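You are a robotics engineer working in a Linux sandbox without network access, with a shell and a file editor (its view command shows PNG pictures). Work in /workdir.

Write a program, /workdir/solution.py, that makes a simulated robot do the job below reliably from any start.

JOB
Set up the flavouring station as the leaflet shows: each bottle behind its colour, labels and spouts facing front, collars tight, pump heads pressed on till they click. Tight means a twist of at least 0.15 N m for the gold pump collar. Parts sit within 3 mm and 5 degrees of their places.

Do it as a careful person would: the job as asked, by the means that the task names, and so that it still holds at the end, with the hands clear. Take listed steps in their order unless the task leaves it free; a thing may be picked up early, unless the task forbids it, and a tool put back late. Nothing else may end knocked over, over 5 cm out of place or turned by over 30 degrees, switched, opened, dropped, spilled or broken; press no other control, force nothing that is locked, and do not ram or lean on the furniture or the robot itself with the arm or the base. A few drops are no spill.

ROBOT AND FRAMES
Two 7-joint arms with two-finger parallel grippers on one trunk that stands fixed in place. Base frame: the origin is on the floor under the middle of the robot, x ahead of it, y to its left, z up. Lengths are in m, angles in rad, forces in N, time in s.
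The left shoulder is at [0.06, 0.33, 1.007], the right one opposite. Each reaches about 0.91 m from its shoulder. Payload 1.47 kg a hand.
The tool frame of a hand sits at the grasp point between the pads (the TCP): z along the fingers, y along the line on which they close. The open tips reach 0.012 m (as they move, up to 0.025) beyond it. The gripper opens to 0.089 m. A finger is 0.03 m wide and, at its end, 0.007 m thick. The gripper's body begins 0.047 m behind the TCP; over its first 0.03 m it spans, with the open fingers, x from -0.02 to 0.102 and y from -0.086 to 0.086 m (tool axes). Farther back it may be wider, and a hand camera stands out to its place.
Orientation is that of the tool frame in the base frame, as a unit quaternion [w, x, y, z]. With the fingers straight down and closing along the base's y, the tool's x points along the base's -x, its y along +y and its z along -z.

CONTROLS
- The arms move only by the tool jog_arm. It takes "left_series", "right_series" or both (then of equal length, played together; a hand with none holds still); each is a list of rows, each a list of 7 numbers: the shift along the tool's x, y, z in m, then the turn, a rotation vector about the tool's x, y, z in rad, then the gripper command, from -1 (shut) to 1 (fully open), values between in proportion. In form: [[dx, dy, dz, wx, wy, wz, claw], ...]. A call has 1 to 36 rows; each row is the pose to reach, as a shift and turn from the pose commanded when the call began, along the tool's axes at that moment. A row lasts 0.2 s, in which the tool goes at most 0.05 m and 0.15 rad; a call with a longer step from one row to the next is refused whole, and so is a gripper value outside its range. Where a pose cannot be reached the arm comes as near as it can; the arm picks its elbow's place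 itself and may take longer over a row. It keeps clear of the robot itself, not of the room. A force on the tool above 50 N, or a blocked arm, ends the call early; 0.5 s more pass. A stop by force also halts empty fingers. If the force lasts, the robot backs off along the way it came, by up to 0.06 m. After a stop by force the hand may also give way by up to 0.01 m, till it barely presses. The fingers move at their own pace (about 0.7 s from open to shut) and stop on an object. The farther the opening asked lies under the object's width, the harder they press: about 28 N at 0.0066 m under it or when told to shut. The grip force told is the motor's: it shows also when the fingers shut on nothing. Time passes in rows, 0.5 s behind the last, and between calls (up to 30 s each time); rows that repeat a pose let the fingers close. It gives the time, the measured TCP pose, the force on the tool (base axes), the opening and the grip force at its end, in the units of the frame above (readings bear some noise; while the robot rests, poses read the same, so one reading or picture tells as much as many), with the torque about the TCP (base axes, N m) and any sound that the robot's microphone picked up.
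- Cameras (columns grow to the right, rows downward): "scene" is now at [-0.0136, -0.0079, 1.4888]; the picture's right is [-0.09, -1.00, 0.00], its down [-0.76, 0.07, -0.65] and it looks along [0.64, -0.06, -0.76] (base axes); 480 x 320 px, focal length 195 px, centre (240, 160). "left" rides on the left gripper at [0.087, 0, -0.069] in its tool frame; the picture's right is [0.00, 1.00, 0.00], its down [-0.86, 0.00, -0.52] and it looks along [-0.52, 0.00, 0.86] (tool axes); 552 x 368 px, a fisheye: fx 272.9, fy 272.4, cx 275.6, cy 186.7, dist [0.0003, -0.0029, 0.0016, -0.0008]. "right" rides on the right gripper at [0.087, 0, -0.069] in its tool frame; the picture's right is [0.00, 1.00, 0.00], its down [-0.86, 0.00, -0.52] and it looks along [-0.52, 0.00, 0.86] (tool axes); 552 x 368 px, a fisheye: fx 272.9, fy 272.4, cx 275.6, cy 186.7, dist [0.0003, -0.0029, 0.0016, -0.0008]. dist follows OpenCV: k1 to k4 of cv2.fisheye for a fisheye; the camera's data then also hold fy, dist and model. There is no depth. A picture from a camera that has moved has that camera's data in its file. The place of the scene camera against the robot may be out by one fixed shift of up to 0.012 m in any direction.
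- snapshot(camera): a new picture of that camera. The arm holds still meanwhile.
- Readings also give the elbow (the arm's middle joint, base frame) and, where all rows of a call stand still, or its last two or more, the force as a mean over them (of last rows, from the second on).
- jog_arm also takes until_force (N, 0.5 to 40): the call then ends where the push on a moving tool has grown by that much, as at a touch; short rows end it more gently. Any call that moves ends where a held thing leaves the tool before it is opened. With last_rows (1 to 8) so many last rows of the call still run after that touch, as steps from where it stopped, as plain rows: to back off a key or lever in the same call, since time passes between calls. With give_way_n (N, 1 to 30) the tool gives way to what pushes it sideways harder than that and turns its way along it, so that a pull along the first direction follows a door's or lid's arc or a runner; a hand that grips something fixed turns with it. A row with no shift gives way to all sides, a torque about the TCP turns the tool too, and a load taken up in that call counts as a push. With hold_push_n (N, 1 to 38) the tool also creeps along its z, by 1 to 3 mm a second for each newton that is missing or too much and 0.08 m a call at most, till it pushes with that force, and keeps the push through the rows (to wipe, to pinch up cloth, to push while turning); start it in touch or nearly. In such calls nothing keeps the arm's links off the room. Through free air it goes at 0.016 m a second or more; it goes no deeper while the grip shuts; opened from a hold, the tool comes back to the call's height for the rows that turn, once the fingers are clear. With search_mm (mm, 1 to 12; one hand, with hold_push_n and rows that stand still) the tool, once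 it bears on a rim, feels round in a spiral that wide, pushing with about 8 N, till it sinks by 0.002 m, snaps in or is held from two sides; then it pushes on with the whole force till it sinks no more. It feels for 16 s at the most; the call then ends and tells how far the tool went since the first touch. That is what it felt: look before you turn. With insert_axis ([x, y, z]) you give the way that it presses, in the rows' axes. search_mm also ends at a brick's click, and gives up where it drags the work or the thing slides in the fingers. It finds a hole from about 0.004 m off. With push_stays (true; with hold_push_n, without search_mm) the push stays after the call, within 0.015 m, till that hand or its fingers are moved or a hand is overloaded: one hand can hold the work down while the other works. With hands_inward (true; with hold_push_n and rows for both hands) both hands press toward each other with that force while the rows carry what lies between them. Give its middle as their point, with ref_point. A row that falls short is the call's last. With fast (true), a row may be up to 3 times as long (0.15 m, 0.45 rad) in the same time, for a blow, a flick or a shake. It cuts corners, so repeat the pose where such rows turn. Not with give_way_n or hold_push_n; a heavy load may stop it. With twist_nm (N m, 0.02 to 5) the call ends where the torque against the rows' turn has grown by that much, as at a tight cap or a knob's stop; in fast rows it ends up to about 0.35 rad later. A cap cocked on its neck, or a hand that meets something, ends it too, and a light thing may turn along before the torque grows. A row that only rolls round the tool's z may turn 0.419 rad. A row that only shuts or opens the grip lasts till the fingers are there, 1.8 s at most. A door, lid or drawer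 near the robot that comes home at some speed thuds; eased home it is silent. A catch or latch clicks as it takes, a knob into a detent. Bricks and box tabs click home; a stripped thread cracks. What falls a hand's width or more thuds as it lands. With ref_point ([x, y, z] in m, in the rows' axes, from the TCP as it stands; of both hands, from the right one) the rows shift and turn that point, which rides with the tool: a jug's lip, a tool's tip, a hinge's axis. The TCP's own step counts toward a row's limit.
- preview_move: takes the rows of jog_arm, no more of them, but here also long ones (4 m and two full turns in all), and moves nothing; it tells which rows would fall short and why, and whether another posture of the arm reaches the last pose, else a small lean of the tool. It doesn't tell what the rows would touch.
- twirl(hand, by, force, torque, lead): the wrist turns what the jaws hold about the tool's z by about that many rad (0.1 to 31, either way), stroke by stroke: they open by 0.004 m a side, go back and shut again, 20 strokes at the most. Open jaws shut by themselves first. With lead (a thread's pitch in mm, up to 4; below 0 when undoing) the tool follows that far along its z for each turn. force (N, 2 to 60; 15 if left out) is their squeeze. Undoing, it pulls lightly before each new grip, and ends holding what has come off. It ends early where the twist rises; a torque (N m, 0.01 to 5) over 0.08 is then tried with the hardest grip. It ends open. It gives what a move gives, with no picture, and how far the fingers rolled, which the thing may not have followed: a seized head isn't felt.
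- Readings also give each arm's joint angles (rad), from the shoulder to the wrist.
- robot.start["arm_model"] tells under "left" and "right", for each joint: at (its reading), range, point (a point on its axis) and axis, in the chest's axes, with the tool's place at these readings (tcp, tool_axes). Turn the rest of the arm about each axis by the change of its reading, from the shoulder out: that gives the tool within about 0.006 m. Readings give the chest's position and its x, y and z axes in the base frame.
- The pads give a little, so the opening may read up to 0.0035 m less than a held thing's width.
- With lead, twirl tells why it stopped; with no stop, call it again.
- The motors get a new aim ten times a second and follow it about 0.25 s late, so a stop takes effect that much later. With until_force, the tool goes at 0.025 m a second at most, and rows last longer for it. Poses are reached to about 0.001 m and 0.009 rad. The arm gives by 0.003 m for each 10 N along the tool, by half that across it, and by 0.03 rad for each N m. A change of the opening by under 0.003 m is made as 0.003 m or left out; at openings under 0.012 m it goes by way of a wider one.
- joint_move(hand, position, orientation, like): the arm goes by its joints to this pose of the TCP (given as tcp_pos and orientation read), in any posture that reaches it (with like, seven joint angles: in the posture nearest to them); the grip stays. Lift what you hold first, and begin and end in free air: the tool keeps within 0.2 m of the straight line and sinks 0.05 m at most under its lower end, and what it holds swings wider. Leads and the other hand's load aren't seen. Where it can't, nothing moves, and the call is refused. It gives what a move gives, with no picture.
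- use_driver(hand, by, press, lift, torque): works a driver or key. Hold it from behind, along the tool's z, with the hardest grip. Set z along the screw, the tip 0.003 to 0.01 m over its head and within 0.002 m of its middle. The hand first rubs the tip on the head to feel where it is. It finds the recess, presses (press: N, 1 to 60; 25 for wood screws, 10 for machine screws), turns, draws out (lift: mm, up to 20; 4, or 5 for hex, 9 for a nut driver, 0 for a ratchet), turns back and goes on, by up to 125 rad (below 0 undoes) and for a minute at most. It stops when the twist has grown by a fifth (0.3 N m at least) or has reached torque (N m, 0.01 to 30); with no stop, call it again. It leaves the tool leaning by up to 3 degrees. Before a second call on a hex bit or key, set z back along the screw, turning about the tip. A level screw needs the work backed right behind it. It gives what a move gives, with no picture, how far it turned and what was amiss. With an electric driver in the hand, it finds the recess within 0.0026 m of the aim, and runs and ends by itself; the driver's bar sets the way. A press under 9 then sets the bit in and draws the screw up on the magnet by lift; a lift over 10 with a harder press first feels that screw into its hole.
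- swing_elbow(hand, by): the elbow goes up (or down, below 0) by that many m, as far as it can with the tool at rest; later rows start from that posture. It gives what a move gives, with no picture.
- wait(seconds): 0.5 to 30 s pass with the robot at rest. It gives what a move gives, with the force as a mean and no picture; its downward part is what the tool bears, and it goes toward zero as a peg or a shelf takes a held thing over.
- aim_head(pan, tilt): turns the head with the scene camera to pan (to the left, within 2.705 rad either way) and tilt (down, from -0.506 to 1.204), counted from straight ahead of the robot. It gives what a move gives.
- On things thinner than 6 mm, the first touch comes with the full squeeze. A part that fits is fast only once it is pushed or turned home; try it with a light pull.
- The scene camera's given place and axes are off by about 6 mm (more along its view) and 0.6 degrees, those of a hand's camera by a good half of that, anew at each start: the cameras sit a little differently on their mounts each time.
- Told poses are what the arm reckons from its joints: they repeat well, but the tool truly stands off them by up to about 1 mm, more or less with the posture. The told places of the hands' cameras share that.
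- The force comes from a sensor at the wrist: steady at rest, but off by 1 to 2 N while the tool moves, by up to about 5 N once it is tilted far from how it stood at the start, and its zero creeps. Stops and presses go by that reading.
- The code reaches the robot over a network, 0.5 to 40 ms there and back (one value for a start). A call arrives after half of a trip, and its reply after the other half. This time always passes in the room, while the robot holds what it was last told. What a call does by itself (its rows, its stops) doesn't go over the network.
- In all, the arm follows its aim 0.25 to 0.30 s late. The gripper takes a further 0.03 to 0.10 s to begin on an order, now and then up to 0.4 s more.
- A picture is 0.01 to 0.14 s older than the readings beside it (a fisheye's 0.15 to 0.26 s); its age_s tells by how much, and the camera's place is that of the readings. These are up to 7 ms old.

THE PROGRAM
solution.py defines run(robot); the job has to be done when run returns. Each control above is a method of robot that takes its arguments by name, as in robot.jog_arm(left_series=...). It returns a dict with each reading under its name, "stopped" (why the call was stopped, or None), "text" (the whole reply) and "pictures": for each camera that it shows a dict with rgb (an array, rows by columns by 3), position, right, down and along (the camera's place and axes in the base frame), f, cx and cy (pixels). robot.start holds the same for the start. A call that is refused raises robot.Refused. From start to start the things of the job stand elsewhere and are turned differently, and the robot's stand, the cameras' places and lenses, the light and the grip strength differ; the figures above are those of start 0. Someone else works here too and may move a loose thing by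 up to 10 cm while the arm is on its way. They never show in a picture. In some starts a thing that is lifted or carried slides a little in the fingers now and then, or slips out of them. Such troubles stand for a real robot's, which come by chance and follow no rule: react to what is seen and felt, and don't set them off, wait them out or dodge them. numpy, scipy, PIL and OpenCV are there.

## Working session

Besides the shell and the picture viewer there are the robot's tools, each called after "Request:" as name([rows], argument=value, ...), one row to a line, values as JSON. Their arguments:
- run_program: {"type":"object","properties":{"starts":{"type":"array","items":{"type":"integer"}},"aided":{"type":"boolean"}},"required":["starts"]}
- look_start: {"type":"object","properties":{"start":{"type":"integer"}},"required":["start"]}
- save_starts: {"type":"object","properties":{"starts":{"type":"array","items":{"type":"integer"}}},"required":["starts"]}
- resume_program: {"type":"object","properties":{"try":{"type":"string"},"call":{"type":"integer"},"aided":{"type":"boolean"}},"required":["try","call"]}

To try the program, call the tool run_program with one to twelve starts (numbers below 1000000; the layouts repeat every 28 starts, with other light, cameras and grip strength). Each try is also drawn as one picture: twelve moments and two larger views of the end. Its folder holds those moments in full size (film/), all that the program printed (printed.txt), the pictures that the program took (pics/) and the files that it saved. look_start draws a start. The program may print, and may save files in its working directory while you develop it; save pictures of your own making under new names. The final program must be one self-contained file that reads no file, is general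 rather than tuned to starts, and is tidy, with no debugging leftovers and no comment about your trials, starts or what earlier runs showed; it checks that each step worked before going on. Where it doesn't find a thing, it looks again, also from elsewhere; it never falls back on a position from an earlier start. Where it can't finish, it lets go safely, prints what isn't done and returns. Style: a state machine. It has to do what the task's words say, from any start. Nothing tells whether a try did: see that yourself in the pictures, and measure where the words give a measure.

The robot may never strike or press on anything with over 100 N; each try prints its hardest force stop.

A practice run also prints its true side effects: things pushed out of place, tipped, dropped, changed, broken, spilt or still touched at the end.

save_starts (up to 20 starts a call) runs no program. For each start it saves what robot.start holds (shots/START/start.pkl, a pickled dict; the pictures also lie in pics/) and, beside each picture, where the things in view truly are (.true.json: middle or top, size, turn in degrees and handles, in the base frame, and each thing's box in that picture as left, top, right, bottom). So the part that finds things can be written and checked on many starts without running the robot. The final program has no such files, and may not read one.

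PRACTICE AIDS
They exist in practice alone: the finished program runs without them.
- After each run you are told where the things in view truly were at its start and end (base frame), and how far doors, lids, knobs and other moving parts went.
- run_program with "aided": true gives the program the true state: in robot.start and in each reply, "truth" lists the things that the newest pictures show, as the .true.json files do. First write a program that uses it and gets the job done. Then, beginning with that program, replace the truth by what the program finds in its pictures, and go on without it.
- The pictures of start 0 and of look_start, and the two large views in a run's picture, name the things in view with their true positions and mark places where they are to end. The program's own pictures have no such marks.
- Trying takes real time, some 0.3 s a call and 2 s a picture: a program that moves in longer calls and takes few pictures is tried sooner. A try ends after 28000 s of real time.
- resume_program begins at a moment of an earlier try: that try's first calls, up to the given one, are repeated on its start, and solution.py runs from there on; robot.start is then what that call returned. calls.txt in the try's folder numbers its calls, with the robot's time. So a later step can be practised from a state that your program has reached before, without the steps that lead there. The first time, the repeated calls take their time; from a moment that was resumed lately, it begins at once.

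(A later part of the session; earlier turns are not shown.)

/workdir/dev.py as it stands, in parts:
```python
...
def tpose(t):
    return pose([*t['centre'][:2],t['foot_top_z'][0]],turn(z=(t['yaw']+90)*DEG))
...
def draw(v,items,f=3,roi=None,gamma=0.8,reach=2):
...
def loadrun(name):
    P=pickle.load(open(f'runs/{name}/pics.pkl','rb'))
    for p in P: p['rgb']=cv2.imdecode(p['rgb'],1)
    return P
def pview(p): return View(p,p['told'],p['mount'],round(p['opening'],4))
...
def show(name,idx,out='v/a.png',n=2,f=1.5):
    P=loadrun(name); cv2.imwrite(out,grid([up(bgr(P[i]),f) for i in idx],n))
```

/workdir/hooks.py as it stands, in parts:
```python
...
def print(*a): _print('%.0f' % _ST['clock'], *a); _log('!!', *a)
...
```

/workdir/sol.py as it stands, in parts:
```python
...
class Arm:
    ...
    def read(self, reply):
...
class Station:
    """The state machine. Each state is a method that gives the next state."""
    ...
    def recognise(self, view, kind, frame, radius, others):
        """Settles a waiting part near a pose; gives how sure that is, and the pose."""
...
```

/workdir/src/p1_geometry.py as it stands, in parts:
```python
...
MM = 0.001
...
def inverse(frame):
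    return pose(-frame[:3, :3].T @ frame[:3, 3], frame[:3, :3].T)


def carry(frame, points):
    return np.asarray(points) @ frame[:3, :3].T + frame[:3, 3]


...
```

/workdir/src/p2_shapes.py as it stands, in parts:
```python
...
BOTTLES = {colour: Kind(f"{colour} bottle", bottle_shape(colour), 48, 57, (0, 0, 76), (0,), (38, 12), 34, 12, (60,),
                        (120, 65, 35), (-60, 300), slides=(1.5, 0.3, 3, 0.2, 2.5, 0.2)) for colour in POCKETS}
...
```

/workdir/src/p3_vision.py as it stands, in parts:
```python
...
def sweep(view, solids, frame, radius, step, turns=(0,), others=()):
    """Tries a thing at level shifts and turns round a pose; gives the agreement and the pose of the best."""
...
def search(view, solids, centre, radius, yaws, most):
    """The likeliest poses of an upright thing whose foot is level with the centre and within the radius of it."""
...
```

```bash
cd /workdir && cat hooks.py; cat dev.py; cat lg.sh; ls runs | tail -30; ls runs/016_start54
```

```text
# ======== development hooks (not part of the final program)
import pickle as _pk, time as _tm, traceback as _tb
np.set_printoptions(precision=1, suppress=True, linewidth=220)
_LOG = open('log.txt', 'w'); _PICS = []; _ST = {'state': '', 'truth': [], 'clock': 0, 'n': 0}
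_print = print
def _log(*a): _print(*a, file=_LOG, flush=True)
def print(*a): _print('%.0f' % _ST['clock'], *a); _log('!!', *a)
class _Proxy:
    def __init__(s, r): s._r = r; s.start = r.start; s.Refused = r.Refused
    def __getattr__(s, k):
        def call(**kw):
            r = getattr(s._r, k)(**kw); _ST['n'] += 1; _ST['clock'] = r.get('clock', _ST['clock'])
            if k == 'snapshot':
                _ST['truth'] = r.get('truth') or []; S = _ST['S']; arm = S.arms[kw['camera'] == 'right']
                p = dict(r['pictures'][kw['camera']]); p.update(tag=_ST['state'], cam=kw['camera'], truth=r.get('truth'), tcp=arm.tool[:3, 3], R=arm.tool[:3, :3], opening=arm.opening,
                    told=arm.mount_told, mount=arm.mount, stand=S.stand, in_hand=S.in_hand, done=[STEPS.index(d) for d in S.done], loose=[(q.kind.name, q.frame) for q in S.loose], part=S.part and (S.part.kind.name, S.part.frame))
                p['rgb'] = cv2.imencode('.png', p['rgb'])[1]; _PICS.append(p); _log('  #%d pic %d' % (_ST['n'], len(_PICS) - 1))
            else:
                h = kw.get('hand') or ('left' if 'left_series' in kw else 'right')
                _log('  #%d %.1f %s %s n=%d %s' % (_ST['n'], _ST['clock'], k[:4], h[0], len(kw.get(h + '_series', [])), {a: b for a, b in kw.items() if a in ('until_force', 'twist_nm', 'hold_push_n', 'search_mm')} or ''),
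                     np.array(r[h + '_tcp_pos']) * 1e3, 'F', np.array(r[h + '_wrist_force']), 'T %.2f %.2f %.2f' % tuple(r[h + '_ft_torque']), 'op %.1f' % (r[h + '_opening'] * 1e3), 'J', np.array(r[h + '_joint angles']), (r['stopped'] or '')[:14] if 'changed by as much' in (r['stopped'] or '') else (r['stopped'] or '')[:250], r.get('heard') or '', *['%s=%s' % (a, str(b)[:200]) for a, b in r.items() if not a.startswith(('left_', 'right_', 'chest', 'head pan')) and a not in ('clock', 'stopped', 'text', 'pictures', 'truth', 'heard')])
            return r
        return call
_NAMES = {'drip pan': 'drip pan', 'grate': 'grate', 'orange bottle': 'caramel', 'green bottle': 'mint', 'red bottle': 'cherry', 'blue bottle': 'blueberry', 'pump': 'tube', 'collar': 'collar', 'head': 'head', 'stand': 'syrup stand'}
def _cmp(name, solids, F):
    P = carry(F, np.vstack([s.points for s in solids])); L = np.vstack([s.points for s in solids]); c = carry(F, (L.min(0) + L.max(0)) / 2)
    T = [t for t in _ST['truth'] if _NAMES[name] in t['name']]
    if not T: return '-'
    t = min(T, key=lambda t: np.linalg.norm(c - t['centre']))
    return '%s dyaw %.1f tilt %.1f/%s' % ((c - t['centre']) * 1e3, (heading(F) / DEG - t['yaw'] - 90 + 180) % 360 - 180, lean(F) / DEG, t['tilt'])
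def _wrap(name):
    f = getattr(Station, name)
    def g(s, *a, **kw):
        old = _ST['state']; _ST['state'] = name; t = _tm.process_time()
        if not a and name != 'see_hold': _log(name.upper(), s.step and (s.step[0].name, s.step[1]))
        if name == 'see_hold': h0 = s.in_hand
        try: r = f(s, *a, **kw)
        finally: _ST['state'] = old
        if name in ('calibrate', 'see_stand'): _log('  stand', _cmp('stand', STAND, s.stand), *([np.r_[unscrew(q.mount_error)[:3] * 1e3, unscrew(q.mount_error)[3:] / DEG] for q in s.arms] if not a else []))
        if name == 'see_hold' and s.part.kind.slides: _log('  hold0', _cmp(s.part.kind.name, s.part.kind.solids, s.arm.tool @ h0))
        if name == 'see_hold' and r: _log('  hold', _cmp(s.part.kind.name, s.part.kind.solids, s.held))
        if name == 'see_stand' and s.holding: _log('  carried', _cmp(s.part.kind.name, s.part.kind.solids, s.held))
        if name == 'see_target': _log('  target', (s.target - s.seat(s.step))[:3, 3] * 1e3, _cmp('pump', PUMP.solids, shifted(s.seat((PUMP, s.step[1])), (s.target - s.seat(s.step))[:3, 3])) if s.step[0] in (COLLAR, HEAD) else '')
        if name == 'locate': _log('  part', s.part.kind.name, _cmp(s.part.kind.name, s.part.kind.solids, s.part.frame), s.arm.name, 'tilt %.0f yaw %.0f' % (np.arccos(-s.grip[2, 2]) / DEG, np.arctan2(*ahead(s.grip)[1::-1]) / DEG))
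        if name == 'close_in': _log('  seen', _cmp(s.part.kind.name, s.part.kind.solids, s.part.frame))
        if name == 'grasp' and s.holding: s.arm.snapshot(); _log('  lifted', _cmp(s.part.kind.name, s.part.kind.solids, s.held))
        if name == 'tighten': _log('  turned %.0f' % (s.part.turned / DEG))
        if name in ('insert', 'tuck'): _log('  height %.1f' % (s.height() * 1e3))
        if name == 'verify': _u = unscrew(inverse(s.seat(s.step)) @ s.part.frame); _log('  placed', s.step[0].name, _cmp(s.step[0].name, s.step[0].solids, s.seat(s.step)), 'seen', _u[:3] * 1e3, _u[3:] / DEG)
        if _tm.process_time() - t > 3: _log('  cpu', name, round(_tm.process_time() - t, 1))
        return r
    g.__name__ = name; setattr(Station, name, g)
for _n in 'find_stand calibrate choose locate close_in grasp bring tuck regrip insert tighten press release finish see_stand see_hold see_target verify recover inspect give_up'.split():
    if hasattr(Station, _n): _wrap(_n)
_fit = fit
def fit(view, solids, *a, **k):
    r = _fit(view, solids, *a, **k)
    if _ST['state'] in ('see_stand', 'see_hold', 'see_target', 'locate', 'close_in', 'verify', 'inspect'): _log('  share %.2f' % r[0])
    return r
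def run(robot):
    S = _ST['S'] = Station(_Proxy(robot))
    try: S.run()
    except Exception: _log(_tb.format_exc()); _print(_tb.format_exc()[-600:])
    finally: _pk.dump(_PICS, open('pics.pkl', 'wb')); _print('done', len(S.done), 'of', len(STEPS), 'clock', _ST['clock'])
from tools import *
import sol as S
from sol import *
np.set_printoptions(precision=2,suppress=True,linewidth=200)
def campose(p): return pose(p['position'],Rotation.from_matrix(np.array([p[k] for k in('right','down','along')]).T).as_matrix())
def told(P,h):
    L=[inverse(pose(p['tcp'],p['R']))@campose(p) for p in P if p['cam']==h]
    return L[0]@screw(np.mean([unscrew(inverse(L[0])@l) for l in L],0))
def view(p,T,M=None): return View(p,T,T if M is None else M,p['opening'])
def tpose(t):
    return pose([*t['centre'][:2],t['foot_top_z'][0]],turn(z=(t['yaw']+90)*DEG))
def find_t(P,name):
    out={}
    for p in P:
        for t in p['truth'] or []:
            if name in t['name']: out[tuple(t['centre'])]=t
    return list(out.values())
def draw(v,items,f=3,roi=None,gamma=0.8,reach=2):
    im=up(np.ascontiguousarray(v.rgb[:,:,::-1]),f); im=(255*(im/255.)**gamma).astype(np.uint8)
    allp=[]
    for solids,frame,others in items:
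        o=Outline(v,solids,frame,others); off,c=o.measure(v,reach); allp.append(o.pixels)
        for q,n,d,cc in zip(o.pixels,o.normals,off,c):
            a=((q+.5)*f-.5); col=(0,255,0) if cc>.5 and abs(d)<.5 else (0,255,255) if cc>.5 and abs(d)<1 else (0,0,255)
            cv2.circle(im,tuple((a*16).astype(int)),16,col,-1,cv2.LINE_AA,4)
    if roi=='auto':
        q=np.vstack(allp)
        if len(q):
            a=np.maximum(q.min(0)-15,0).astype(int); b=(q.max(0)+15).astype(int); im=im[a[1]*f:b[1]*f,a[0]*f:b[0]*f]
    elif roi: im=im[roi[1]*f:roi[3]*f,roi[0]*f:roi[2]*f]
    return im
from scipy.spatial import cKDTree
def bundle(sights,makers,dims,dsig,groups,reaches=(5,4,3,2,2,2)):
    """sights: (view,makerkey,arg,[group keys],place(*xs),others(*xs)); makers[key](dims,arg)->solids; groups: key->sigma array"""
    dims=dict(dims); names=list(dsig); idx={}; n=len(names)
    for k,s in groups.items(): idx[k]=np.arange(n,n+len(s)); n+=len(s)
    sig=np.r_[[dsig[k] for k in names],np.concatenate([np.array(s,float) for s in groups.values()])]
    x=np.zeros(n); d0=dict(dims)
    for reach in reaches:
        cur={**d0,**{k:d0[k]+x[i]*sig[i] for i,k in enumerate(names)}}
        cache={}; rows=[]
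        for v,mk,arg,gs,place,others in sights:
            if (mk,arg) not in cache:
                base=makers[mk](cur,arg); pert=[]
                P0=np.vstack([s.points for s in base]); T0=0
                for k in names:
                    sh=makers[mk]({**cur,k:cur[k]+0.1},arg); D=[]
                    for a,b in zip(base,sh):
                        dd=np.zeros_like(a.points)
                        if True:
                            _,j=cKDTree(np.c_[b.points,0.01*np.abs(b.marks[1])]).query(np.c_[a.points,0.01*np.abs(a.marks[1])])
                            dd=b.points[j]-a.points; dd-=(dd*b.marks[1][j]).sum(1)[:,None]*b.marks[1][j]; dd[np.linalg.norm(dd,axis=1)>0.0003]=0
                        D.append(dd/0.1)
                    pert.append(np.vstack(D))
                cache[mk,arg]=base,cKDTree(P0),pert
            base,tree,pert=cache[mk,arg]
            xs=lambda x:[x[idx[g]]*sig[idx[g]] for g in gs]
            F=place(*xs(x)); o=Outline(v,base,F,others(*xs(x)))
            if len(o.points)<5: continue
            off,c=o.measure(v,reach); j=tree.query(o.points)[1]
            f=lambda F,P:((v.pixels(carry(F,P))-o.pixels)*o.normals).sum(1)
            cols=[];J=[]
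            for i,k in enumerate(names): cols.append(i); J.append(f(F,o.points+pert[i][j]*0.01)/0.01*sig[i])
            for g in gs:
                for i in idx[g]:
                    y=x.copy(); y[i]+=0.01; cols.append(i); J.append(f(place(*xs(y)),o.points)/0.01)
            rows.append((np.array(cols),np.array(J).T,-off,c*min(1,40/len(c))/.09,mk))
        x0=x.copy()
        for scale in (reach,reach/2,reach/4,reach/4):
            H=np.eye(n); g=np.zeros(n); st={}
            for cols,J,r,w,mk in rows:
                e=r+J@(x-x0)[cols]; ww=w/(1+(e/scale)**2)**2
                H[np.ix_(cols,cols)]+=J.T@(ww[:,None]*J); g[cols]+=J.T@(ww*(J@x0[cols]-r)); st.setdefault(mk,[]).append(np.abs(e[w>0]))
            x=np.linalg.solve(H,g)
    sd=np.sqrt(np.diag(np.linalg.inv(H)))*sig
    print({k:'%.2f±%.2f'%(d0[k]+x[i]*sig[i],sd[i]) for i,k in enumerate(names)})
    print({k:(round(np.median(np.concatenate(e)),2),round((np.concatenate(e)<1).mean(),2)) for k,e in st.items()})
    return {**d0,**{k:d0[k]+x[i]*sig[i] for i,k in enumerate(names)}},{k:x[i]*sig[i] for k,i in idx.items()}
def loadrun(name):
    P=pickle.load(open(f'runs/{name}/pics.pkl','rb'))
    for p in P: p['rgb']=cv2.imdecode(p['rgb'],1)
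    return P
def pview(p): return View(p,p['told'],p['mount'],round(p['opening'],4))
KINDS={k.name:k for k in [PAN,GRATE,PUMP,COLLAR,HEAD,*BOTTLES.values()]}
def show(name,idx,out='v/a.png',n=2,f=1.5):
    P=loadrun(name); cv2.imwrite(out,grid([up(bgr(P[i]),f) for i in idx],n))
#!/bin/sh
# lg.sh run from-pattern nlines
sed -E "s/(left|right) joints allow[^]]*\]//; s/stopped in row [0-9]+ \((left|right) hand\)=.*//; s/ +/ /g; s/'//g" runs/$1/log.txt | awk -v p="$2" -v k="${4:-1}" '$0~p{c++} c>=k' | head -${3:-40} | cut -c1-${W:-200}
010_start7
011_start0
011_start12
011_start7
012_start0
013_start0
013_start12
013_start3
013_start7
014_start0
015_start0
015_start12
015_start29
015_start3
015_start43
015_start47
015_start53
015_start7
016_start12
016_start3
016_start32
016_start33
016_start38
016_start41
016_start44
016_start47
016_start48
016_start53
016_start54
016_start7
calls.txt
film.png
log.txt
pics.pkl
printed.txt
solution.py
```

View /workdir/runs/016_start53/film.png

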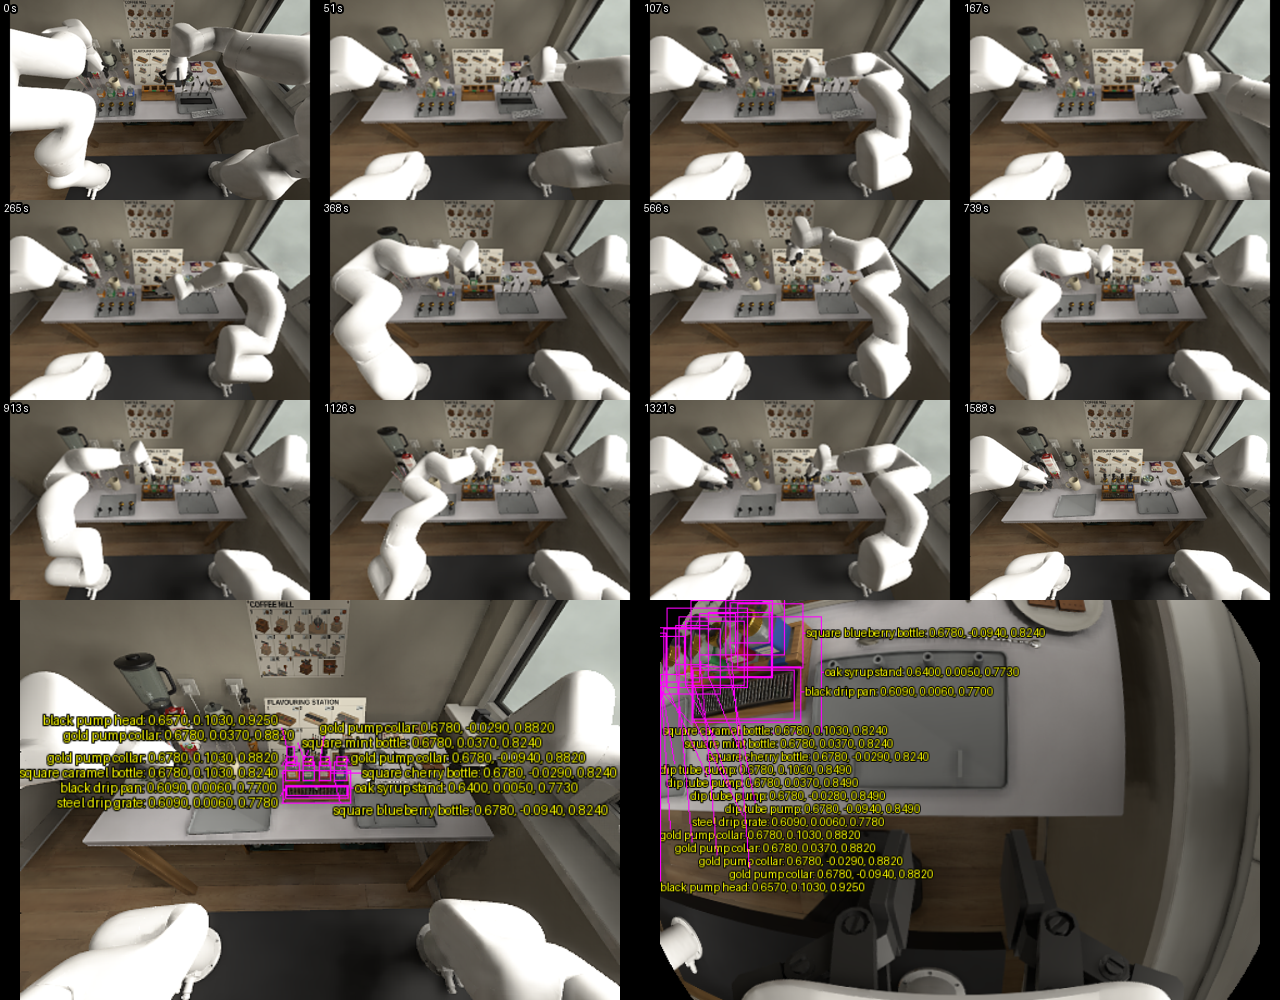

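```bash
cd /workdir && cat runs/016_start54/printed.txt | head -30; W=220 ./lg.sh 016_start54 'CALIBRATE' 50; cat > t22.py <<'E'
from dev import *
P=loadrun('016_start54')
for i,p in enumerate(P): print(i,p['tag'],p['cam'],p['tcp'],[ (n,f[:3,3]) for n,f in p['loose'] if 'bottle' in n])
for t in P[7]['truth']+P[8]['truth']: print(t['name'],t['centre'],t['yaw'],t['tilt'])
show('016_start54',[7,8],n=1,f=2)
E
python3 t22.py
```

```text
334 locate: it found no way there; nothing moved
339 locate: it found no way there; nothing moved
341 locate: it found no way there; nothing moved
345 locate: it found no way there; nothing moved
350 locate: it found no way there; nothing moved
362 locate: it found no way there; nothing moved
375 locate: it found no way there; nothing moved
386 locate: it found no way there; nothing moved
398 locate: it found no way there; nothing moved
398 not done: green bottle
398 not done: red bottle
398 not done: blue bottle
398 not done: pump on the orange bottle
398 not done: pump on the green bottle
398 not done: pump on the red bottle
398 not done: pump on the blue bottle
398 not done: collar on the orange bottle
398 not done: collar on the green bottle
398 not done: collar on the red bottle
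398 not done: collar on the blue bottle
398 not done: head on the orange bottle
398 not done: head on the green bottle
398 not done: head on the red bottle
398 not done: head on the blue bottle
done 3 of 18 clock 406.1
CALIBRATE (drip pan, None)
 #10 21.4 join l n=0 [604.2 90.4 992. ] F [-0.3 0.1 0. ] T 0.00 -0.04 0.01 op 88.9 J [ 0.3 0.1 0.1 2.1 0.5 0.4 -0.7] 
 #11 22.7 join l n=0 [596.9 141.6 967.4] F [-0.4 0.6 0. ] T -0.07 -0.04 -0.01 op 88.9 J [ 0.2 0.1 0.1 2.1 0.7 0.6 -1.2] 
 #12 pic 1
 #13 24.0 join l n=0 [589.4 131.4 967.7] F [-0.5 0. 0. ] T 0.00 -0.06 0.01 op 88.9 J [ 0.3 0. 0.1 2.2 0.5 0.4 -0.7] 
 #14 25.6 join l n=0 [581.6 121. 967.3] F [-0.5 -0.1 0. ] T 0.02 -0.06 0.02 op 88.9 J [ 0.3 0. 0.1 2.3 0. 0.3 -0. ] 
 #15 pic 2
 #16 27.2 join l n=0 [580.5 108.2 966.9] F [-0.7 0.6 -0.1] T -0.07 -0.09 -0.05 op 88.9 J [ 0.4 0. 0.1 2.2 -0.5 0.4 0.7] 
 #17 28.4 join l n=0 [579.3 95.6 967.4] F [-0.6 0.3 0.1] T -0.05 -0.06 -0.05 op 88.9 J [ 0.4 0.1 0.1 2.1 -0.7 0.6 1.2] 
 #18 pic 3
 #19 30.6 join l n=0 [539.4 167.2 995.8] F [-0.6 -0.1 -0.5] T 0.03 -0.11 0.00 op 88.9 J [ 0.4 -0.2 0. 2.3 -0.5 0.6 0.9] 
 #20 31.8 join l n=0 [ 499. 237.5 1023.3] F [-0.2 0. -0.2] T 0.01 -0.06 0.00 op 88.9 J [ 0.2 -0.4 0. 2.5 -0.3 0.6 0.5] 
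 #21 33.0 join l n=0 [ 459.2 309.1 1052. ] F [-0.7 -0.3 -0.2] T 0.06 -0.08 0.01 op 88.9 J [ 0.1 -0.6 -0. 2.5 -0.1 0.8 0.2] 
 #22 34.1 join l n=0 [ 419.3 380.3 1079.8] F [-0.4 -0.3 -0.2] T 0.06 -0.06 0.02 op 88.9 J [-0.1 -0.7 -0.1 2.5 0. 1. -0.2] 
 #23 35.5 join r n=0 [ 454.1 -260.8 1050.1] F [-1.1 0. -0.8] T -0.01 -0.19 0.03 op 88.9 J [ 0.2 -0.6 -0. 2.6 -0.2 0.7 0.3] 
 #24 37.0 join r n=0 [ 487.6 -140.8 1019.7] F [-1.2 0.1 -1.2] T -0.03 -0.24 0.02 op 88.9 J [ 0.5 -0.4 -0. 2.5 -0.5 0.6 0.8] 
 #25 39.0 join r n=0 [521.9 -22. 990. ] F [-1.3 -0.1 -1.1] T 0.00 -0.24 0.03 op 88.9 J [ 0.8 -0. -0.2 2.2 -0.7 0.5 1.1] 
 #26 40.1 join r n=0 [556.2 96.3 960.6] F [-1.7 0. -1.3] T 0.00 -0.32 0.03 op 88.9 J [ 1.1 0.4 -0.4 1.9 -0.7 0.5 1.2] 
 #27 pic 4
 #28 42.2 join r n=0 [562.9 79.9 960.6] F [-1.8 0.1 -0.9] T -0.01 -0.26 -0.04 op 88.9 J [ 1. 0.3 -0.3 2. -0.6 0.3 0.8] 
 #29 43.9 join r n=0 [570.3 62.6 959.2] F [-1.7 0. -0.8] T 0.02 -0.21 -0.08 op 88.9 J [ 0.7 0.3 0. 2.1 -0. 0.1 0. ] 
 #30 pic 5
 #31 45.5 join r n=0 [585.6 51.3 959.2] F [-1.5 -0.2 -0.1] T 0.02 -0.15 -0.10 op 88.9 J [ 0.2 0.3 0.4 2. 0.5 0.2 -0.8] 
 #32 46.8 join r n=0 [600.6 39.9 959.8] F [-1.3 0. 0. ] T -0.01 -0.11 -0.12 op 88.9 J [ 0.1 0.4 0.4 1.9 0.6 0.5 -1.2] 
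 #33 pic 6
 #34 49.8 join r n=0 [586.7 -83.1 972.5] F [-1.6 0. -0.4] T 0.01 -0.19 -0.08 op 88.9 J [ 0.1 0.1 0.3 2.2 0.5 0.4 -0.7] 
 #35 51.4 join r n=0 [ 573.4 -204.9 986.7] F [-1.3 -0.3 -0.7] T 0.03 -0.20 0.02 op 88.9 J [ 0.2 -0.1 0. 2.3 0. 0.4 -0. ] 
 #36 52.3 jog_ r n=2 [ 573.5 -204.8 986.7] F [-1.5 -0.1 -0.8] T 0.01 -0.23 0.00 op 88.9 J [ 0.2 -0.1 0. 2.3 0. 0.4 -0. ] 
 #37 pic 7
 #38 54.7 join r n=0 [ 497. -292.5 1033. ] F [-1.3 0. -0.9] T -0.01 -0.22 0.01 op 88.9 J [ 0.1 -0.5 0. 2.5 0. 0.6 -0.1] 
 #39 56.0 join r n=0 [ 419.6 -379.6 1079. ] F [-1.1 0. -1. ] T -0.01 -0.20 0.03 op 88.9 J [-0.1 -0.7 -0.1 2.5 0. 1. -0.2] 
 #40 57.0 join l n=0 [ 488.9 391. 1034.7] F [-0.4 -0.1 -0.1] T 0.02 -0.06 0.00 op 88.9 J [-0.1 -0.5 -0. 2.5 0. 0.7 -0.1] 
 #41 58.3 join l n=0 [557.8 402.9 989.4] F [-0.5 -0.3 -0.4] T 0.05 -0.09 0.01 op 88.9 J [-0.1 -0.2 -0. 2.4 0. 0.5 -0. ] 
 #42 59.2 jog_ l n=2 [558.8 402.9 988.9] F [-0.4 -0.2 -0.2] T 0.04 -0.07 0.01 op 88.9 J [-0.1 -0.2 -0. 2.4 0. 0.5 -0. ] 
 #43 pic 8
 stand [-0.9 -1.1 -0.8] dyaw -0.1 tilt 0.0/0 [1.1 2.2 2.3 0.1 0.2 0. ] [-0.7 0.4 2. 0.2 0. -0.3]
 cpu calibrate 17.6
CHOOSE (drip pan, None)
 #44 73.9 join l n=0 [ 489.2 390.7 1034.2] F [-0.3 -0.1 -0.4] T 0.03 -0.05 0.00 op 88.9 J [-0.1 -0.5 -0. 2.5 0. 0.7 -0.1] 
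 #45 75.0 join l n=0 [ 419.6 379.8 1080.3] F [-0.5 -0.1 -0.4] T 0.02 -0.08 0.01 op 88.9 J [-0.1 -0.7 -0.1 2.5 0. 1. -0.2] 
 #46 76.8 join r n=0 [ 467.7 -289.8 1033.2] F [-1.2 -0.2 -0.6] T 0.02 -0.18 0.03 op 88.9 J [ 0.1 -0.6 -0. 2.5 0. 0.7 -0.1] 
 #47 77.9 join r n=0 [ 516.1 -200.5 988.7] F [-1.2 -0.1 -0.8] T 0.02 -0.20 0.01 op 88.9 J [ 0.3 -0.3 0. 2.4 0. 0.6 -0. ] 
 #48 79.7 jog_ r n=2 [ 517. -199.7 989.1] F [-1.3 -0.3 -0.6] T 0.03 -0.20 0.02 op 88.9 J [ 0.3 -0.3 0. 2.4 0. 0.6 -0. ] 
 #49 pic 9
LOCATE (drip pan, None)
 #50 87.5 join r n=0 [ 515.5 -242.6 962.5] F [-0.7 0. -0.1] T -0.01 -0.08 -0.03 op 88.9 J [ 0.2 -0.2 -0.1 2.4 0.4 0.7 -1.1] 
 #51 89.1 join r n=0 [ 513.8 -285.6 936.5] F [-0.3 -0.1 0.5] T -0.02 -0.03 -0.02 op 88.9 J [ 0.1 -0. -0.2 2.2 0.4 1. -1.8] 
 #52 90.1 join r n=0 [ 513.5 -285.7 909.3] F [-0.4 -0.1 0.6] T -0.01 -0.04 -0.02 op 88.9 J [ 0.1 0. -0.2 2.2 0.4 1. -1.8] 
 #53 91.0 jog_ r n=2 [ 513.6 -285.7 909.7] F [-0.4 0.1 0.3] T -0.02 -0.05 -0.02 op 88.9 J [ 0.1 0. -0.2 2.2 0.4 1. -1.8] 
 #54 pic 10
0 find_stand left [0.61 0.04 1.02] []
1 calibrate left [0.6  0.14 0.97] []
2 calibrate left [0.58 0.12 0.97] []
3 calibrate left [0.58 0.1  0.97] []
4 calibrate right [0.56 0.1  0.96] []
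5 calibrate right [0.57 0.06 0.96] []
6 calibrate right [0.6  0.04 0.96] []
7 calibrate right [ 0.57 -0.2   0.99] []
8 calibrate left [0.56 0.4  0.99] []
9 choose right [ 0.52 -0.2   0.99] [('orange bottle', array([0.62, 0.52, 0.75])), ('blue bottle', array([0.62, 0.29, 0.75]))]
10 locate right [ 0.51 -0.29  0.91] [('orange bottle', array([0.62, 0.52, 0.75])), ('blue bottle', array([0.62, 0.29, 0.75]))]
11 close_in right [ 0.52 -0.22  0.81] [('orange bottle', array([0.62, 0.52, 0.75])), ('blue bottle', array([0.62, 0.29, 0.75]))]
12  right [ 0.5  -0.22  0.81] [('orange bottle', array([0.62, 0.52, 0.75])), ('blue bottle', array([0.62, 0.29, 0.75]))]
13 bring right [0.51 0.1  0.82] [('orange bottle', array([0.62, 0.52, 0.75])), ('blue bottle', array([0.62, 0.29, 0.75]))]
14 see_hold right [0.58 0.1  0.83] [('orange bottle', array([0.62, 0.52, 0.75])), ('blue bottle', array([0.62, 0.29, 0.75]))]
15 verify right [0.48 0.07 0.9 ] [('orange bottle', array([0.62, 0.52, 0.75])), ('blue bottle', array([0.62, 0.29, 0.75]))]
16 choose right [ 0.45 -0.16  0.99] [('orange bottle', array([0.62, 0.52, 0.75])), ('blue bottle', array([0.62, 0.29, 0.75]))]
17 locate right [ 0.43 -0.23  0.87] [('orange bottle', array([0.62, 0.52, 0.75])), ('blue bottle', array([0.62, 0.29, 0.75]))]
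18 close_in right [ 0.46 -0.22  0.82] [('orange bottle', array([0.62, 0.52, 0.75])), ('blue bottle', array([0.62, 0.29, 0.75]))]
19  right [ 0.46 -0.22  0.82] [('orange bottle', array([0.62, 0.52, 0.75])), ('blue bottle', array([0.62, 0.29, 0.75]))]
20 bring right [0.55 0.1  0.83] [('orange bottle', array([0.62, 0.52, 0.75])), ('blue bottle', array([0.62, 0.29, 0.75]))]
21 see_hold right [0.61 0.11 0.83] [('orange bottle', array([0.62, 0.52, 0.75])), ('blue bottle', array([0.62, 0.29, 0.75]))]
22 verify right [0.48 0.07 0.9 ] [('orange bottle', array([0.62, 0.52, 0.75])), ('blue bottle', array([0.62, 0.29, 0.75]))]
23 locate left [0.49 0.52 0.91] [('orange bottle', array([0.62, 0.52, 0.75])), ('blue bottle', array([0.62, 0.29, 0.75]))]
24 close_in left [0.62 0.52 0.92] [('orange bottle', array([0.62, 0.52, 0.75])), ('blue bottle', array([0.62, 0.29, 0.75]))]
25  left [0.62 0.52 0.88] [('orange bottle', array([0.62, 0.52, 0.75])), ('blue bottle', array([0.62, 0.29, 0.75]))]
26 bring left [0.62 0.2  0.91] [('orange bottle', array([0.62, 0.52, 0.75])), ('blue bottle', array([0.62, 0.29, 0.75]))]
27 see_hold left [0.68 0.2  0.91] [('orange bottle', array([0.62, 0.52, 0.75])), ('blue bottle', array([0.62, 0.29, 0.75]))]
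28 verify left [0.55 0.2  0.92] [('orange bottle', array([0.68, 0.2 , 0.76])), ('blue bottle', array([0.62, 0.29, 0.75]))]
29 choose left [0.56 0.4  0.99] [('blue bottle', array([0.62, 0.29, 0.75]))]
30 choose left [0.56 0.4  0.99] [('blue bottle', array([0.62, 0.29, 0.75]))]
31 choose right [ 0.55 -0.2   0.99] [('blue bottle', array([0.62, 0.29, 0.75]))]
32 choose left [0.45 0.1  0.99] [('blue bottle', array([0.62, 0.29, 0.75]))]
oak syrup stand [0.64, 0.105, 0.773] -90.0 0
square caramel bottle [0.617, 0.524, 0.816] -90.0 0
square mint bottle [0.617, 0.448, 0.816] -90.0 0
square cherry bottle [0.617, 0.372, 0.816] -90.0 0
square blueberry bottle [0.617, 0.296, 0.816] -90.0 0
dip tube pump [0.616, -0.12, 0.829] -93.0 0
dip tube pump [0.613, -0.19, 0.829] -93.0 0
dip tube pump [0.61, -0.259, 0.829] -93.0 0
dip tube pump [0.607, -0.329, 0.829] -93.0 0
black drip pan [0.542, -0.221, 0.762] -93.0 0
steel drip grate [0.464, -0.218, 0.773] -93.0 0
gold pump collar [0.545, 0.524, 0.764] -90.0 0
gold pump collar [0.545, 0.448, 0.764] -90.0 0
gold pump collar [0.545, 0.372, 0.764] -90.0 0
gold pump collar [0.545, 0.296, 0.764] -90.0 0
black pump head [0.478, 0.524, 0.765] -90.0 0
oak syrup stand [0.64, 0.105, 0.773] -90.0 0
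square caramel bottle [0.617, 0.524, 0.816] -90.0 0
square mint bottle [0.617, 0.448, 0.816] -90.0 0
square cherry bottle [0.617, 0.372, 0.816] -90.0 0
square blueberry bottle [0.617, 0.296, 0.816] -90.0 0
dip tube pump [0.616, -0.12, 0.829] -93.0 0
dip tube pump [0.613, -0.19, 0.829] -93.0 0
dip tube pump [0.61, -0.259, 0.829] -93.0 0
dip tube pump [0.607, -0.329, 0.829] -93.0 0
black drip pan [0.542, -0.221, 0.762] -93.0 0
steel drip grate [0.464, -0.218, 0.773] -93.0 0
gold pump collar [0.545, 0.524, 0.764] -90.0 0
gold pump collar [0.545, 0.448, 0.764] -90.0 0
gold pump collar [0.545, 0.372, 0.764] -90.0 0
gold pump collar [0.545, 0.296, 0.764] -90.0 0
black pump head [0.478, 0.524, 0.765] -90.0 0
```

```bash
cd /workdir && cat > t22.py <<'E'
from dev import *
import time
P=loadrun('016_start54')
p=P[29]; v=pview(p)
St=Station.__new__(Station); St.stand=p['stand']; St.done=[]; St.loose=[]
centre=carry(p['stand'],np.r_[-60,300,0]*MM); centre[2]+=4*MM
items=[]
for c,k in BOTTLES.items():
    t=time.time()
    fr=search(v,k.solids,centre,0.21,(0,),4)
    print(c,[(f[:3,3],round(St.recognise(v,k,f,4*MM,[])[0],2)) for f in fr],time.time()-t)
    T=[t for t in p['truth'] if {'orange':'caramel','green':'mint','red':'cherry','blue':'blueberry'}[c] in t['name']][0]
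    F=tpose(T); print('  at truth',sweep(v,k.solids,F,3*MM,MM)[0],St.recognise(v,k,F,4*MM,[])[0])
    items.append((k.solids,inverse(v.camera)@F,[]))
cv2.imwrite('v/a.png',draw(v,items,f=2))
E
python3 t22.py
```

```text
orange [(array([0.68, 0.2 , 0.75]), np.float64(0.75)), (array([0.54, 0.36, 0.75]), np.float64(0.34)), (array([0.62, 0.31, 0.75]), np.float64(0.34)), (array([0.67, 0.24, 0.75]), np.float64(0.44))] 1.285426378250122
  at truth 0.8961658637720948 0.8873460259085759
green [(array([0.53, 0.36, 0.75]), np.float64(0.12))] 1.224761962890625
  at truth 0.6550920090128867 0.8017009883506987
red [(array([0.53, 0.36, 0.75]), np.float64(0.15)), (array([0.54, 0.46, 0.75]), np.float64(0.28))] 1.2575480937957764
  at truth 0.4795103060833327 0.5396105232868232
blue [(array([0.62, 0.3 , 0.75]), np.float64(0.92)), (array([0.53, 0.35, 0.75]), np.float64(0.16)), (array([0.61, 0.24, 0.75]), np.float64(0.38)), (array([0.67, 0.22, 0.75]), np.float64(0.45))] 1.2851369380950928
  at truth 0.6470201162273053 0.8923539263824347
```

View /workdir/v/a.png

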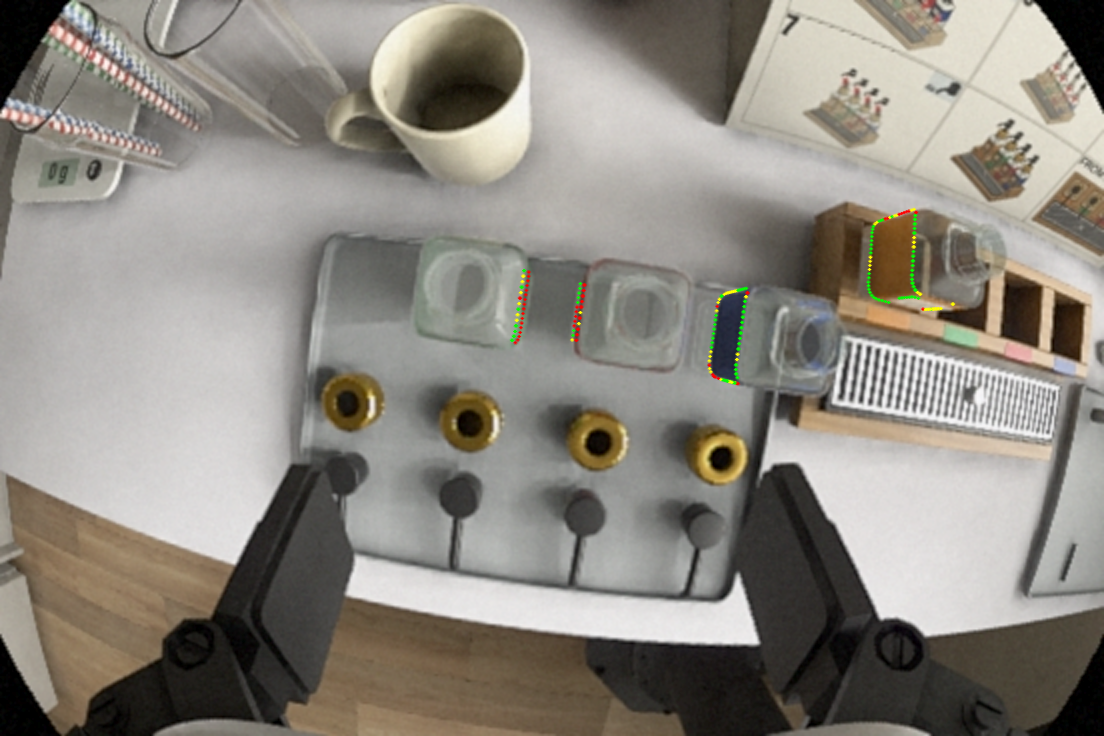

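```bash
cd /workdir && cat > an3.py <<'E'
import sys,re,glob
for d in sorted(glob.glob('runs/%s_*'%sys.argv[1])):
    L=open(d+'/log.txt').read().split('\n'); on=False; out=[]
    for l in L:
        m=re.match(r"([A-Z_]+) \('(\w+)",l)
        if m:
            on=m.group(2)=='head' and m.group(1) in('INSERT','PRESS')
            if on and m.group(1)=='INSERT': out.append('\n  ')
            if on: out.append(m.group(1)[0]+':')
            continue
        if on and 'until_force' in l:
            m=re.search(r"force': ([\d.]+).*?\[(.*?)\] F \[(.*?)\].* J \[.*?\](.*)",l)
            p=[float(x) for x in m.group(2).split()]; f=[float(x) for x in m.group(3).split()]
            out.append('%s %.1f,%.1f,%.1f F%.0f,%.0f,%.0f%s%s |'%(l.split()[3],p[0]%10,p[1]%10,p[2],*f,' S' if 'changed' in m.group(4) or 'force' in m.group(4) else '',' SNAP' if 'snap' in m.group(4) or 'click' in m.group(4) else ''))
        if on and 'height' in l: out.append(l.strip())
    if out: print(d,' '.join(out)[:1500])
E
python3 an3.py 016
```

```text
runs/016_start38 
   I: l 6.5,4.1,953.8 F-0,-0,-0 S | height 0.0 P: l 7.1,3.7,946.8 F-2,1,11 SNAP | 
   I: l 5.4,6.9,955.0 F-0,-0,-0 S | height 1.1 P: l 6.7,7.4,951.6 F-2,1,14 | l 8.8,7.2,946.2 F-7,3,31 SNAP | 
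   I: l 4.1,2.9,956.9 F-0,-0,-0 S | height 2.5 P: l 5.7,2.4,956.2 F-3,1,16 | l 7.5,1.4,942.1 F-3,1,24 | l 8.7,1.9,928.3 F-1,-0,2 | P: l 6.2,4.5,952.1 F-2,0,14 | l 0.3,2.9,949.3 F-0,-0,2 | l 2.9,2.5,948.0 F-5,2,22 |
runs/016_start44 
   I: l 5.1,5.2,957.0 F-0,0,-0 S | height 2.6 P: l 6.0,4.9,956.5 F-2,1,16 | l 0.4,4.6,951.2 F-0,0,1 | l 2.3,4.3,951.5 F-5,4,23 |
runs/016_start47 
   I: l 5.5,3.8,955.1 F1,1,2 S | height 1.3 P: l 7.0,4.0,952.1 F-2,3,16 | l 8.8,4.1,945.7 F-4,4,29 SNAP | 
   I: l 3.4,9.9,956.1 F1,1,2 S | height 0.7 P: l 4.2,9.8,952.8 F-2,2,16 | l 6.6,9.4,946.9 F-4,4,29 SNAP | 
   I: l 6.9,3.8,955.2 F1,1,2 S | height 1.7 P: l 8.1,3.8,951.8 F-1,3,15 | l 9.5,3.7,946.8 F-4,6,30 SNAP | 
   I: r 1.7,4.7,955.8 F-2,0,1 S | height 2.1 P: r 3.5,5.0,952.7 F-5,-1,16 | r 4.9,4.9,945.6 F-8,-2,29 SNAP |
runs/016_start48 
   I: l 2.9,4.9,953.5 F1,1,0 S | height 0.4 P: l 5.5,4.6,950.3 F-1,3,16 | l 5.5,4.2,933.7 F-2,3,22 SNAP | 
   I: l 3.9,9.2,952.7 F1,1,0 S | height 0.9 P: l 4.4,8.9,945.6 F-1,2,12 SNAP | 
   I: l 3.0,4.9,953.2 F1,0,0 S | height 0.0 P: l 4.1,4.7,949.2 F-1,2,14 | l 6.1,3.9,944.8 F-4,4,30 SNAP | 
   I: l 9.8,9.1,953.1 F1,1,-0 S | height -0.4 P: l 0.2,9.0,949.4 F-1,2,14 | l 2.4,8.7,945.0 F-4,6,29 SNAP |
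runs/016_start53 
   I: l 5.8,3.3,954.1 F-0,-0,-1 S | height 1.2 P: l 8.6,2.8,950.2 F-3,2,16 | l 9.1,2.6,935.7 F-4,2,25 SNAP | 
   I: l 5.6,7.3,954.7 F0,-0,-1 S | height 1.4 P: l 7.1,6.9,951.4 F-2,1,15 | l 9.0,6.5,942.4 F-4,3,29 SNAP | 
   I: l 6.0,1.8,953.7 F0,-0,-1 S | height 0.3 P: l 7.0,1.6,946.7 F-2,2,11 SNAP | 
   I: r 5.8,5.2,955.6 F0,0,0 S | height 1.8 P: r 7.7,5.3,952.2 F-3,-1,16 | r 1.2,5.8,944.2 F-5,-3,31 SNAP |
```

```bash
cd /workdir; W=170 ./lg.sh 016_start47 'INSERT .head' 16; W=170 ./lg.sh 016_start48 'INSERT .head' 16;  W=170 ./lg.sh 016_start44 'BRING .head' 24
```

```text
INSERT (head, orange)
 #1147 1790.7 jog_ l n=7 [775.7 54.3 969.1] F [1.3 0.8 0.9] T -0.10 0.22 -0.04 op 24.0 J [ 0.5 0.7 -0.1 1.2 -0.1 0.7 0.4] 
 #1148 pic 123
 share 0.70
 share 0.96
 hold0 [-1.2 0.5 0.2] dyaw -0.8 tilt 0.2/0
 hold [-1.8 0.3 1.2] dyaw 0.3 tilt 3.4/0
 #1149 1792.9 jog_ l n=3 [775.2 53.5 968.7] F [1.4 0.7 0.8] T -0.07 0.24 -0.05 op 24.0 J [ 0.5 0.7 -0.1 1.3 -0.1 0.6 0.3] 
 #1150 1796.0 jog_ l n=13 {until_force: 3.5} [775.5 53.8 955.1] F [1.1 1.2 1.5] T -0.07 0.26 -0.05 op 24.0 J [ 0.5 0.7 -0.1 1.3 -0.1 0.6 0.3] stopped in row 
 height 1.3
PRESS (head, orange)
 #1151 1800.6 jog_ l n=20 {until_force: 26} [777. 54. 952.1] F [-2.4 3.3 16.1] T -0.04 0.27 -0.04 op 24.0 J [ 0.5 0.7 -0.1 1.3 -0.1 0.5 0.4] 
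 #1152 1805.8 jog_ l n=23 {until_force: 33} [778.8 54.1 945.7] F [-3.7 4.4 29.1] T 0.05 0.20 -0.04 op 24.0 J [ 0.5 0.7 -0.1 1.4 -0.1 0.5 0.4] snap 
RELEASE (head, orange)
 #1153 1807.8 jog_ l n=2 [779. 54.4 945.8] F [1.3 0.8 1.2] T -0.07 0.25 -0.05 op 38.1 J [ 0.5 0.7 -0.1 1.4 -0.1 0.5 0.4] 
 #1154 1809.4 jog_ l n=5 [776.7 53.3 963. ] F [1.4 0.7 1.1] T -0.07 0.25 -0.05 op 38.1 J [ 0.5 0.7 -0.1 1.3 -0.1 0.6 0.3] 
INSERT (head, orange)
 #1314 2034.7 jog_ l n=7 [722.8 104.6 967.8] F [ 0.9 0.4 -0.2] T -0.05 0.14 -0.04 op 24.1 J [ 0.4 0.6 -0. 1.4 -0.1 0.9 0.3] 
 #1315 pic 155
 share 0.87
 share 1.00
 share 1.00
 share 0.62
 hold0 [-0.8 0.1 -2. ] dyaw -0.2 tilt 0.1/0
 #1316 2038.3 jog_ l n=13 {until_force: 3.5} [722.9 104.9 953.5] F [0.7 0.6 0.5] T -0.02 0.13 -0.03 op 24.1 J [ 0.4 0.6 -0. 1.4 -0.1 0.8 0.3] stopped in row 
 height 0.4
PRESS (head, orange)
 #1317 2042.8 jog_ l n=20 {until_force: 26} [725.5 104.6 950.3] F [-1.3 2.6 16.5] T 0.03 0.19 -0.02 op 24.1 J [ 0.4 0.6 -0. 1.4 -0.1 0.8 0.3] 
 #1318 2048.0 jog_ l n=23 {until_force: 33} [725.5 104.2 933.7] F [-2.2 3. 21.5] T 0.07 0.17 -0.10 op 23.5 J [ 0.4 0.6 -0.1 1.5 -0.1 0.7 0.3] snap 
RELEASE (head, orange)
 #1319 2049.6 jog_ l n=2 [726.1 105. 932.8] F [ 1. 0.2 -0.4] T -0.02 0.13 -0.03 op 37.7 J [ 0.4 0.6 -0.1 1.5 -0.1 0.7 0.3] 
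 #1320 2051.1 jog_ l n=5 [723.2 104.7 960.9] F [ 0.9 0.4 -0.3] T -0.05 0.13 -0.04 op 37.7 J [ 0.4 0.6 -0. 1.4 -0.1 0.8 0.3] 
BRING (head, orange)
 #1124 1717.3 join l n=0 [571.2 393.3 824.5] F [ 0.1 0. -1.5] T -0.05 -0.09 -0.02 op 24.1 J [-0.9 0.3 0.7 2.5 -0.1 -0.1 -0.3] 
 #1125 1718.5 join l n=0 [597.3 309.1 861.2] F [ 0.3 0.2 -0.6] T -0.08 -0.01 -0.05 op 24.1 J [-0.5 0.2 0.5 2.4 -0.1 0. -0.1] 
 #1126 1719.7 join l n=0 [622.7 225. 897.1] F [ 0.1 0.1 -1.6] T -0.05 -0.10 -0.02 op 24.1 J [-0. 0.2 0.2 2.3 -0.2 0.2 0.2] 
 #1127 1720.8 join l n=0 [648.1 139.9 933.4] F [ 0.2 -0.1 -1.3] T -0.04 -0.04 -0.02 op 24.1 J [ 0.3 0.2 0. 2. -0.2 0.3 0.4] 
 #1128 1721.9 join l n=0 [674.4 55.8 970.8] F [ 0.1 -0.2 -1.2] T -0.02 -0.07 0.01 op 24.1 J [ 0.6 0.4 -0.1 1.7 -0.2 0.5 0.4] 
 #1129 pic 127
 share 0.86
 stand [-0.2 0.3 -0.6] dyaw 0.2 tilt 0.0/0
 carried [-0.6 1. -0.2] dyaw -0.9 tilt 0.2/0
 #1130 1723.1 join l n=0 [734.2 56.1 971.2] F [ 0.3 0. -1.1] T -0.03 -0.05 -0.01 op 24.1 J [ 0.5 0.6 -0.1 1.5 -0.1 0.6 0.3] 
 #1131 pic 128
 share 0.84
 target [ 1.4 -1.1 8. ] [0.8 0.3 7.3] dyaw -27.8 tilt 0.0/0
INSERT (head, orange)
 #1132 1725.2 jog_ l n=7 [775.3 55.4 968.8] F [ 0. 0.1 -1.3] T -0.05 -0.08 -0.01 op 24.1 J [ 0.4 0.7 -0.1 1.2 -0.1 0.7 0.3] 
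 #1133 pic 129
 share 0.68
 share 0.97
 hold0 [-0.7 0.6 -0.2] dyaw -1.0 tilt 0.1/0
 hold [-1.9 0.1 0.1] dyaw 0.6 tilt 4.7/0
 #1134 1726.5 jog_ l n=3 [774.4 55.3 969.4] F [ 0.3 -0.1 -1.4] T -0.04 -0.08 -0.01 op 24.1 J [ 0.5 0.7 -0.1 1.3 -0.1 0.5 0.3] 
 #1135 1727.4 jog_ l n=2 [774.5 55.3 969.4] F [ 0.2 0. -1.2] T -0.06 -0.07 -0.01 op 24.1 J [ 0.5 0.7 -0.1 1.3 -0.1 0.5 0.3] 
 #1136 1728.4 jog_ l n=2 [774.6 55.5 969.4] F [ 0.2 -0.1 -1.4] T -0.05 -0.09 -0.01 op 24.1 J [ 0.4 0.7 -0.1 1.3 -0.1 0.6 0.3] 
```

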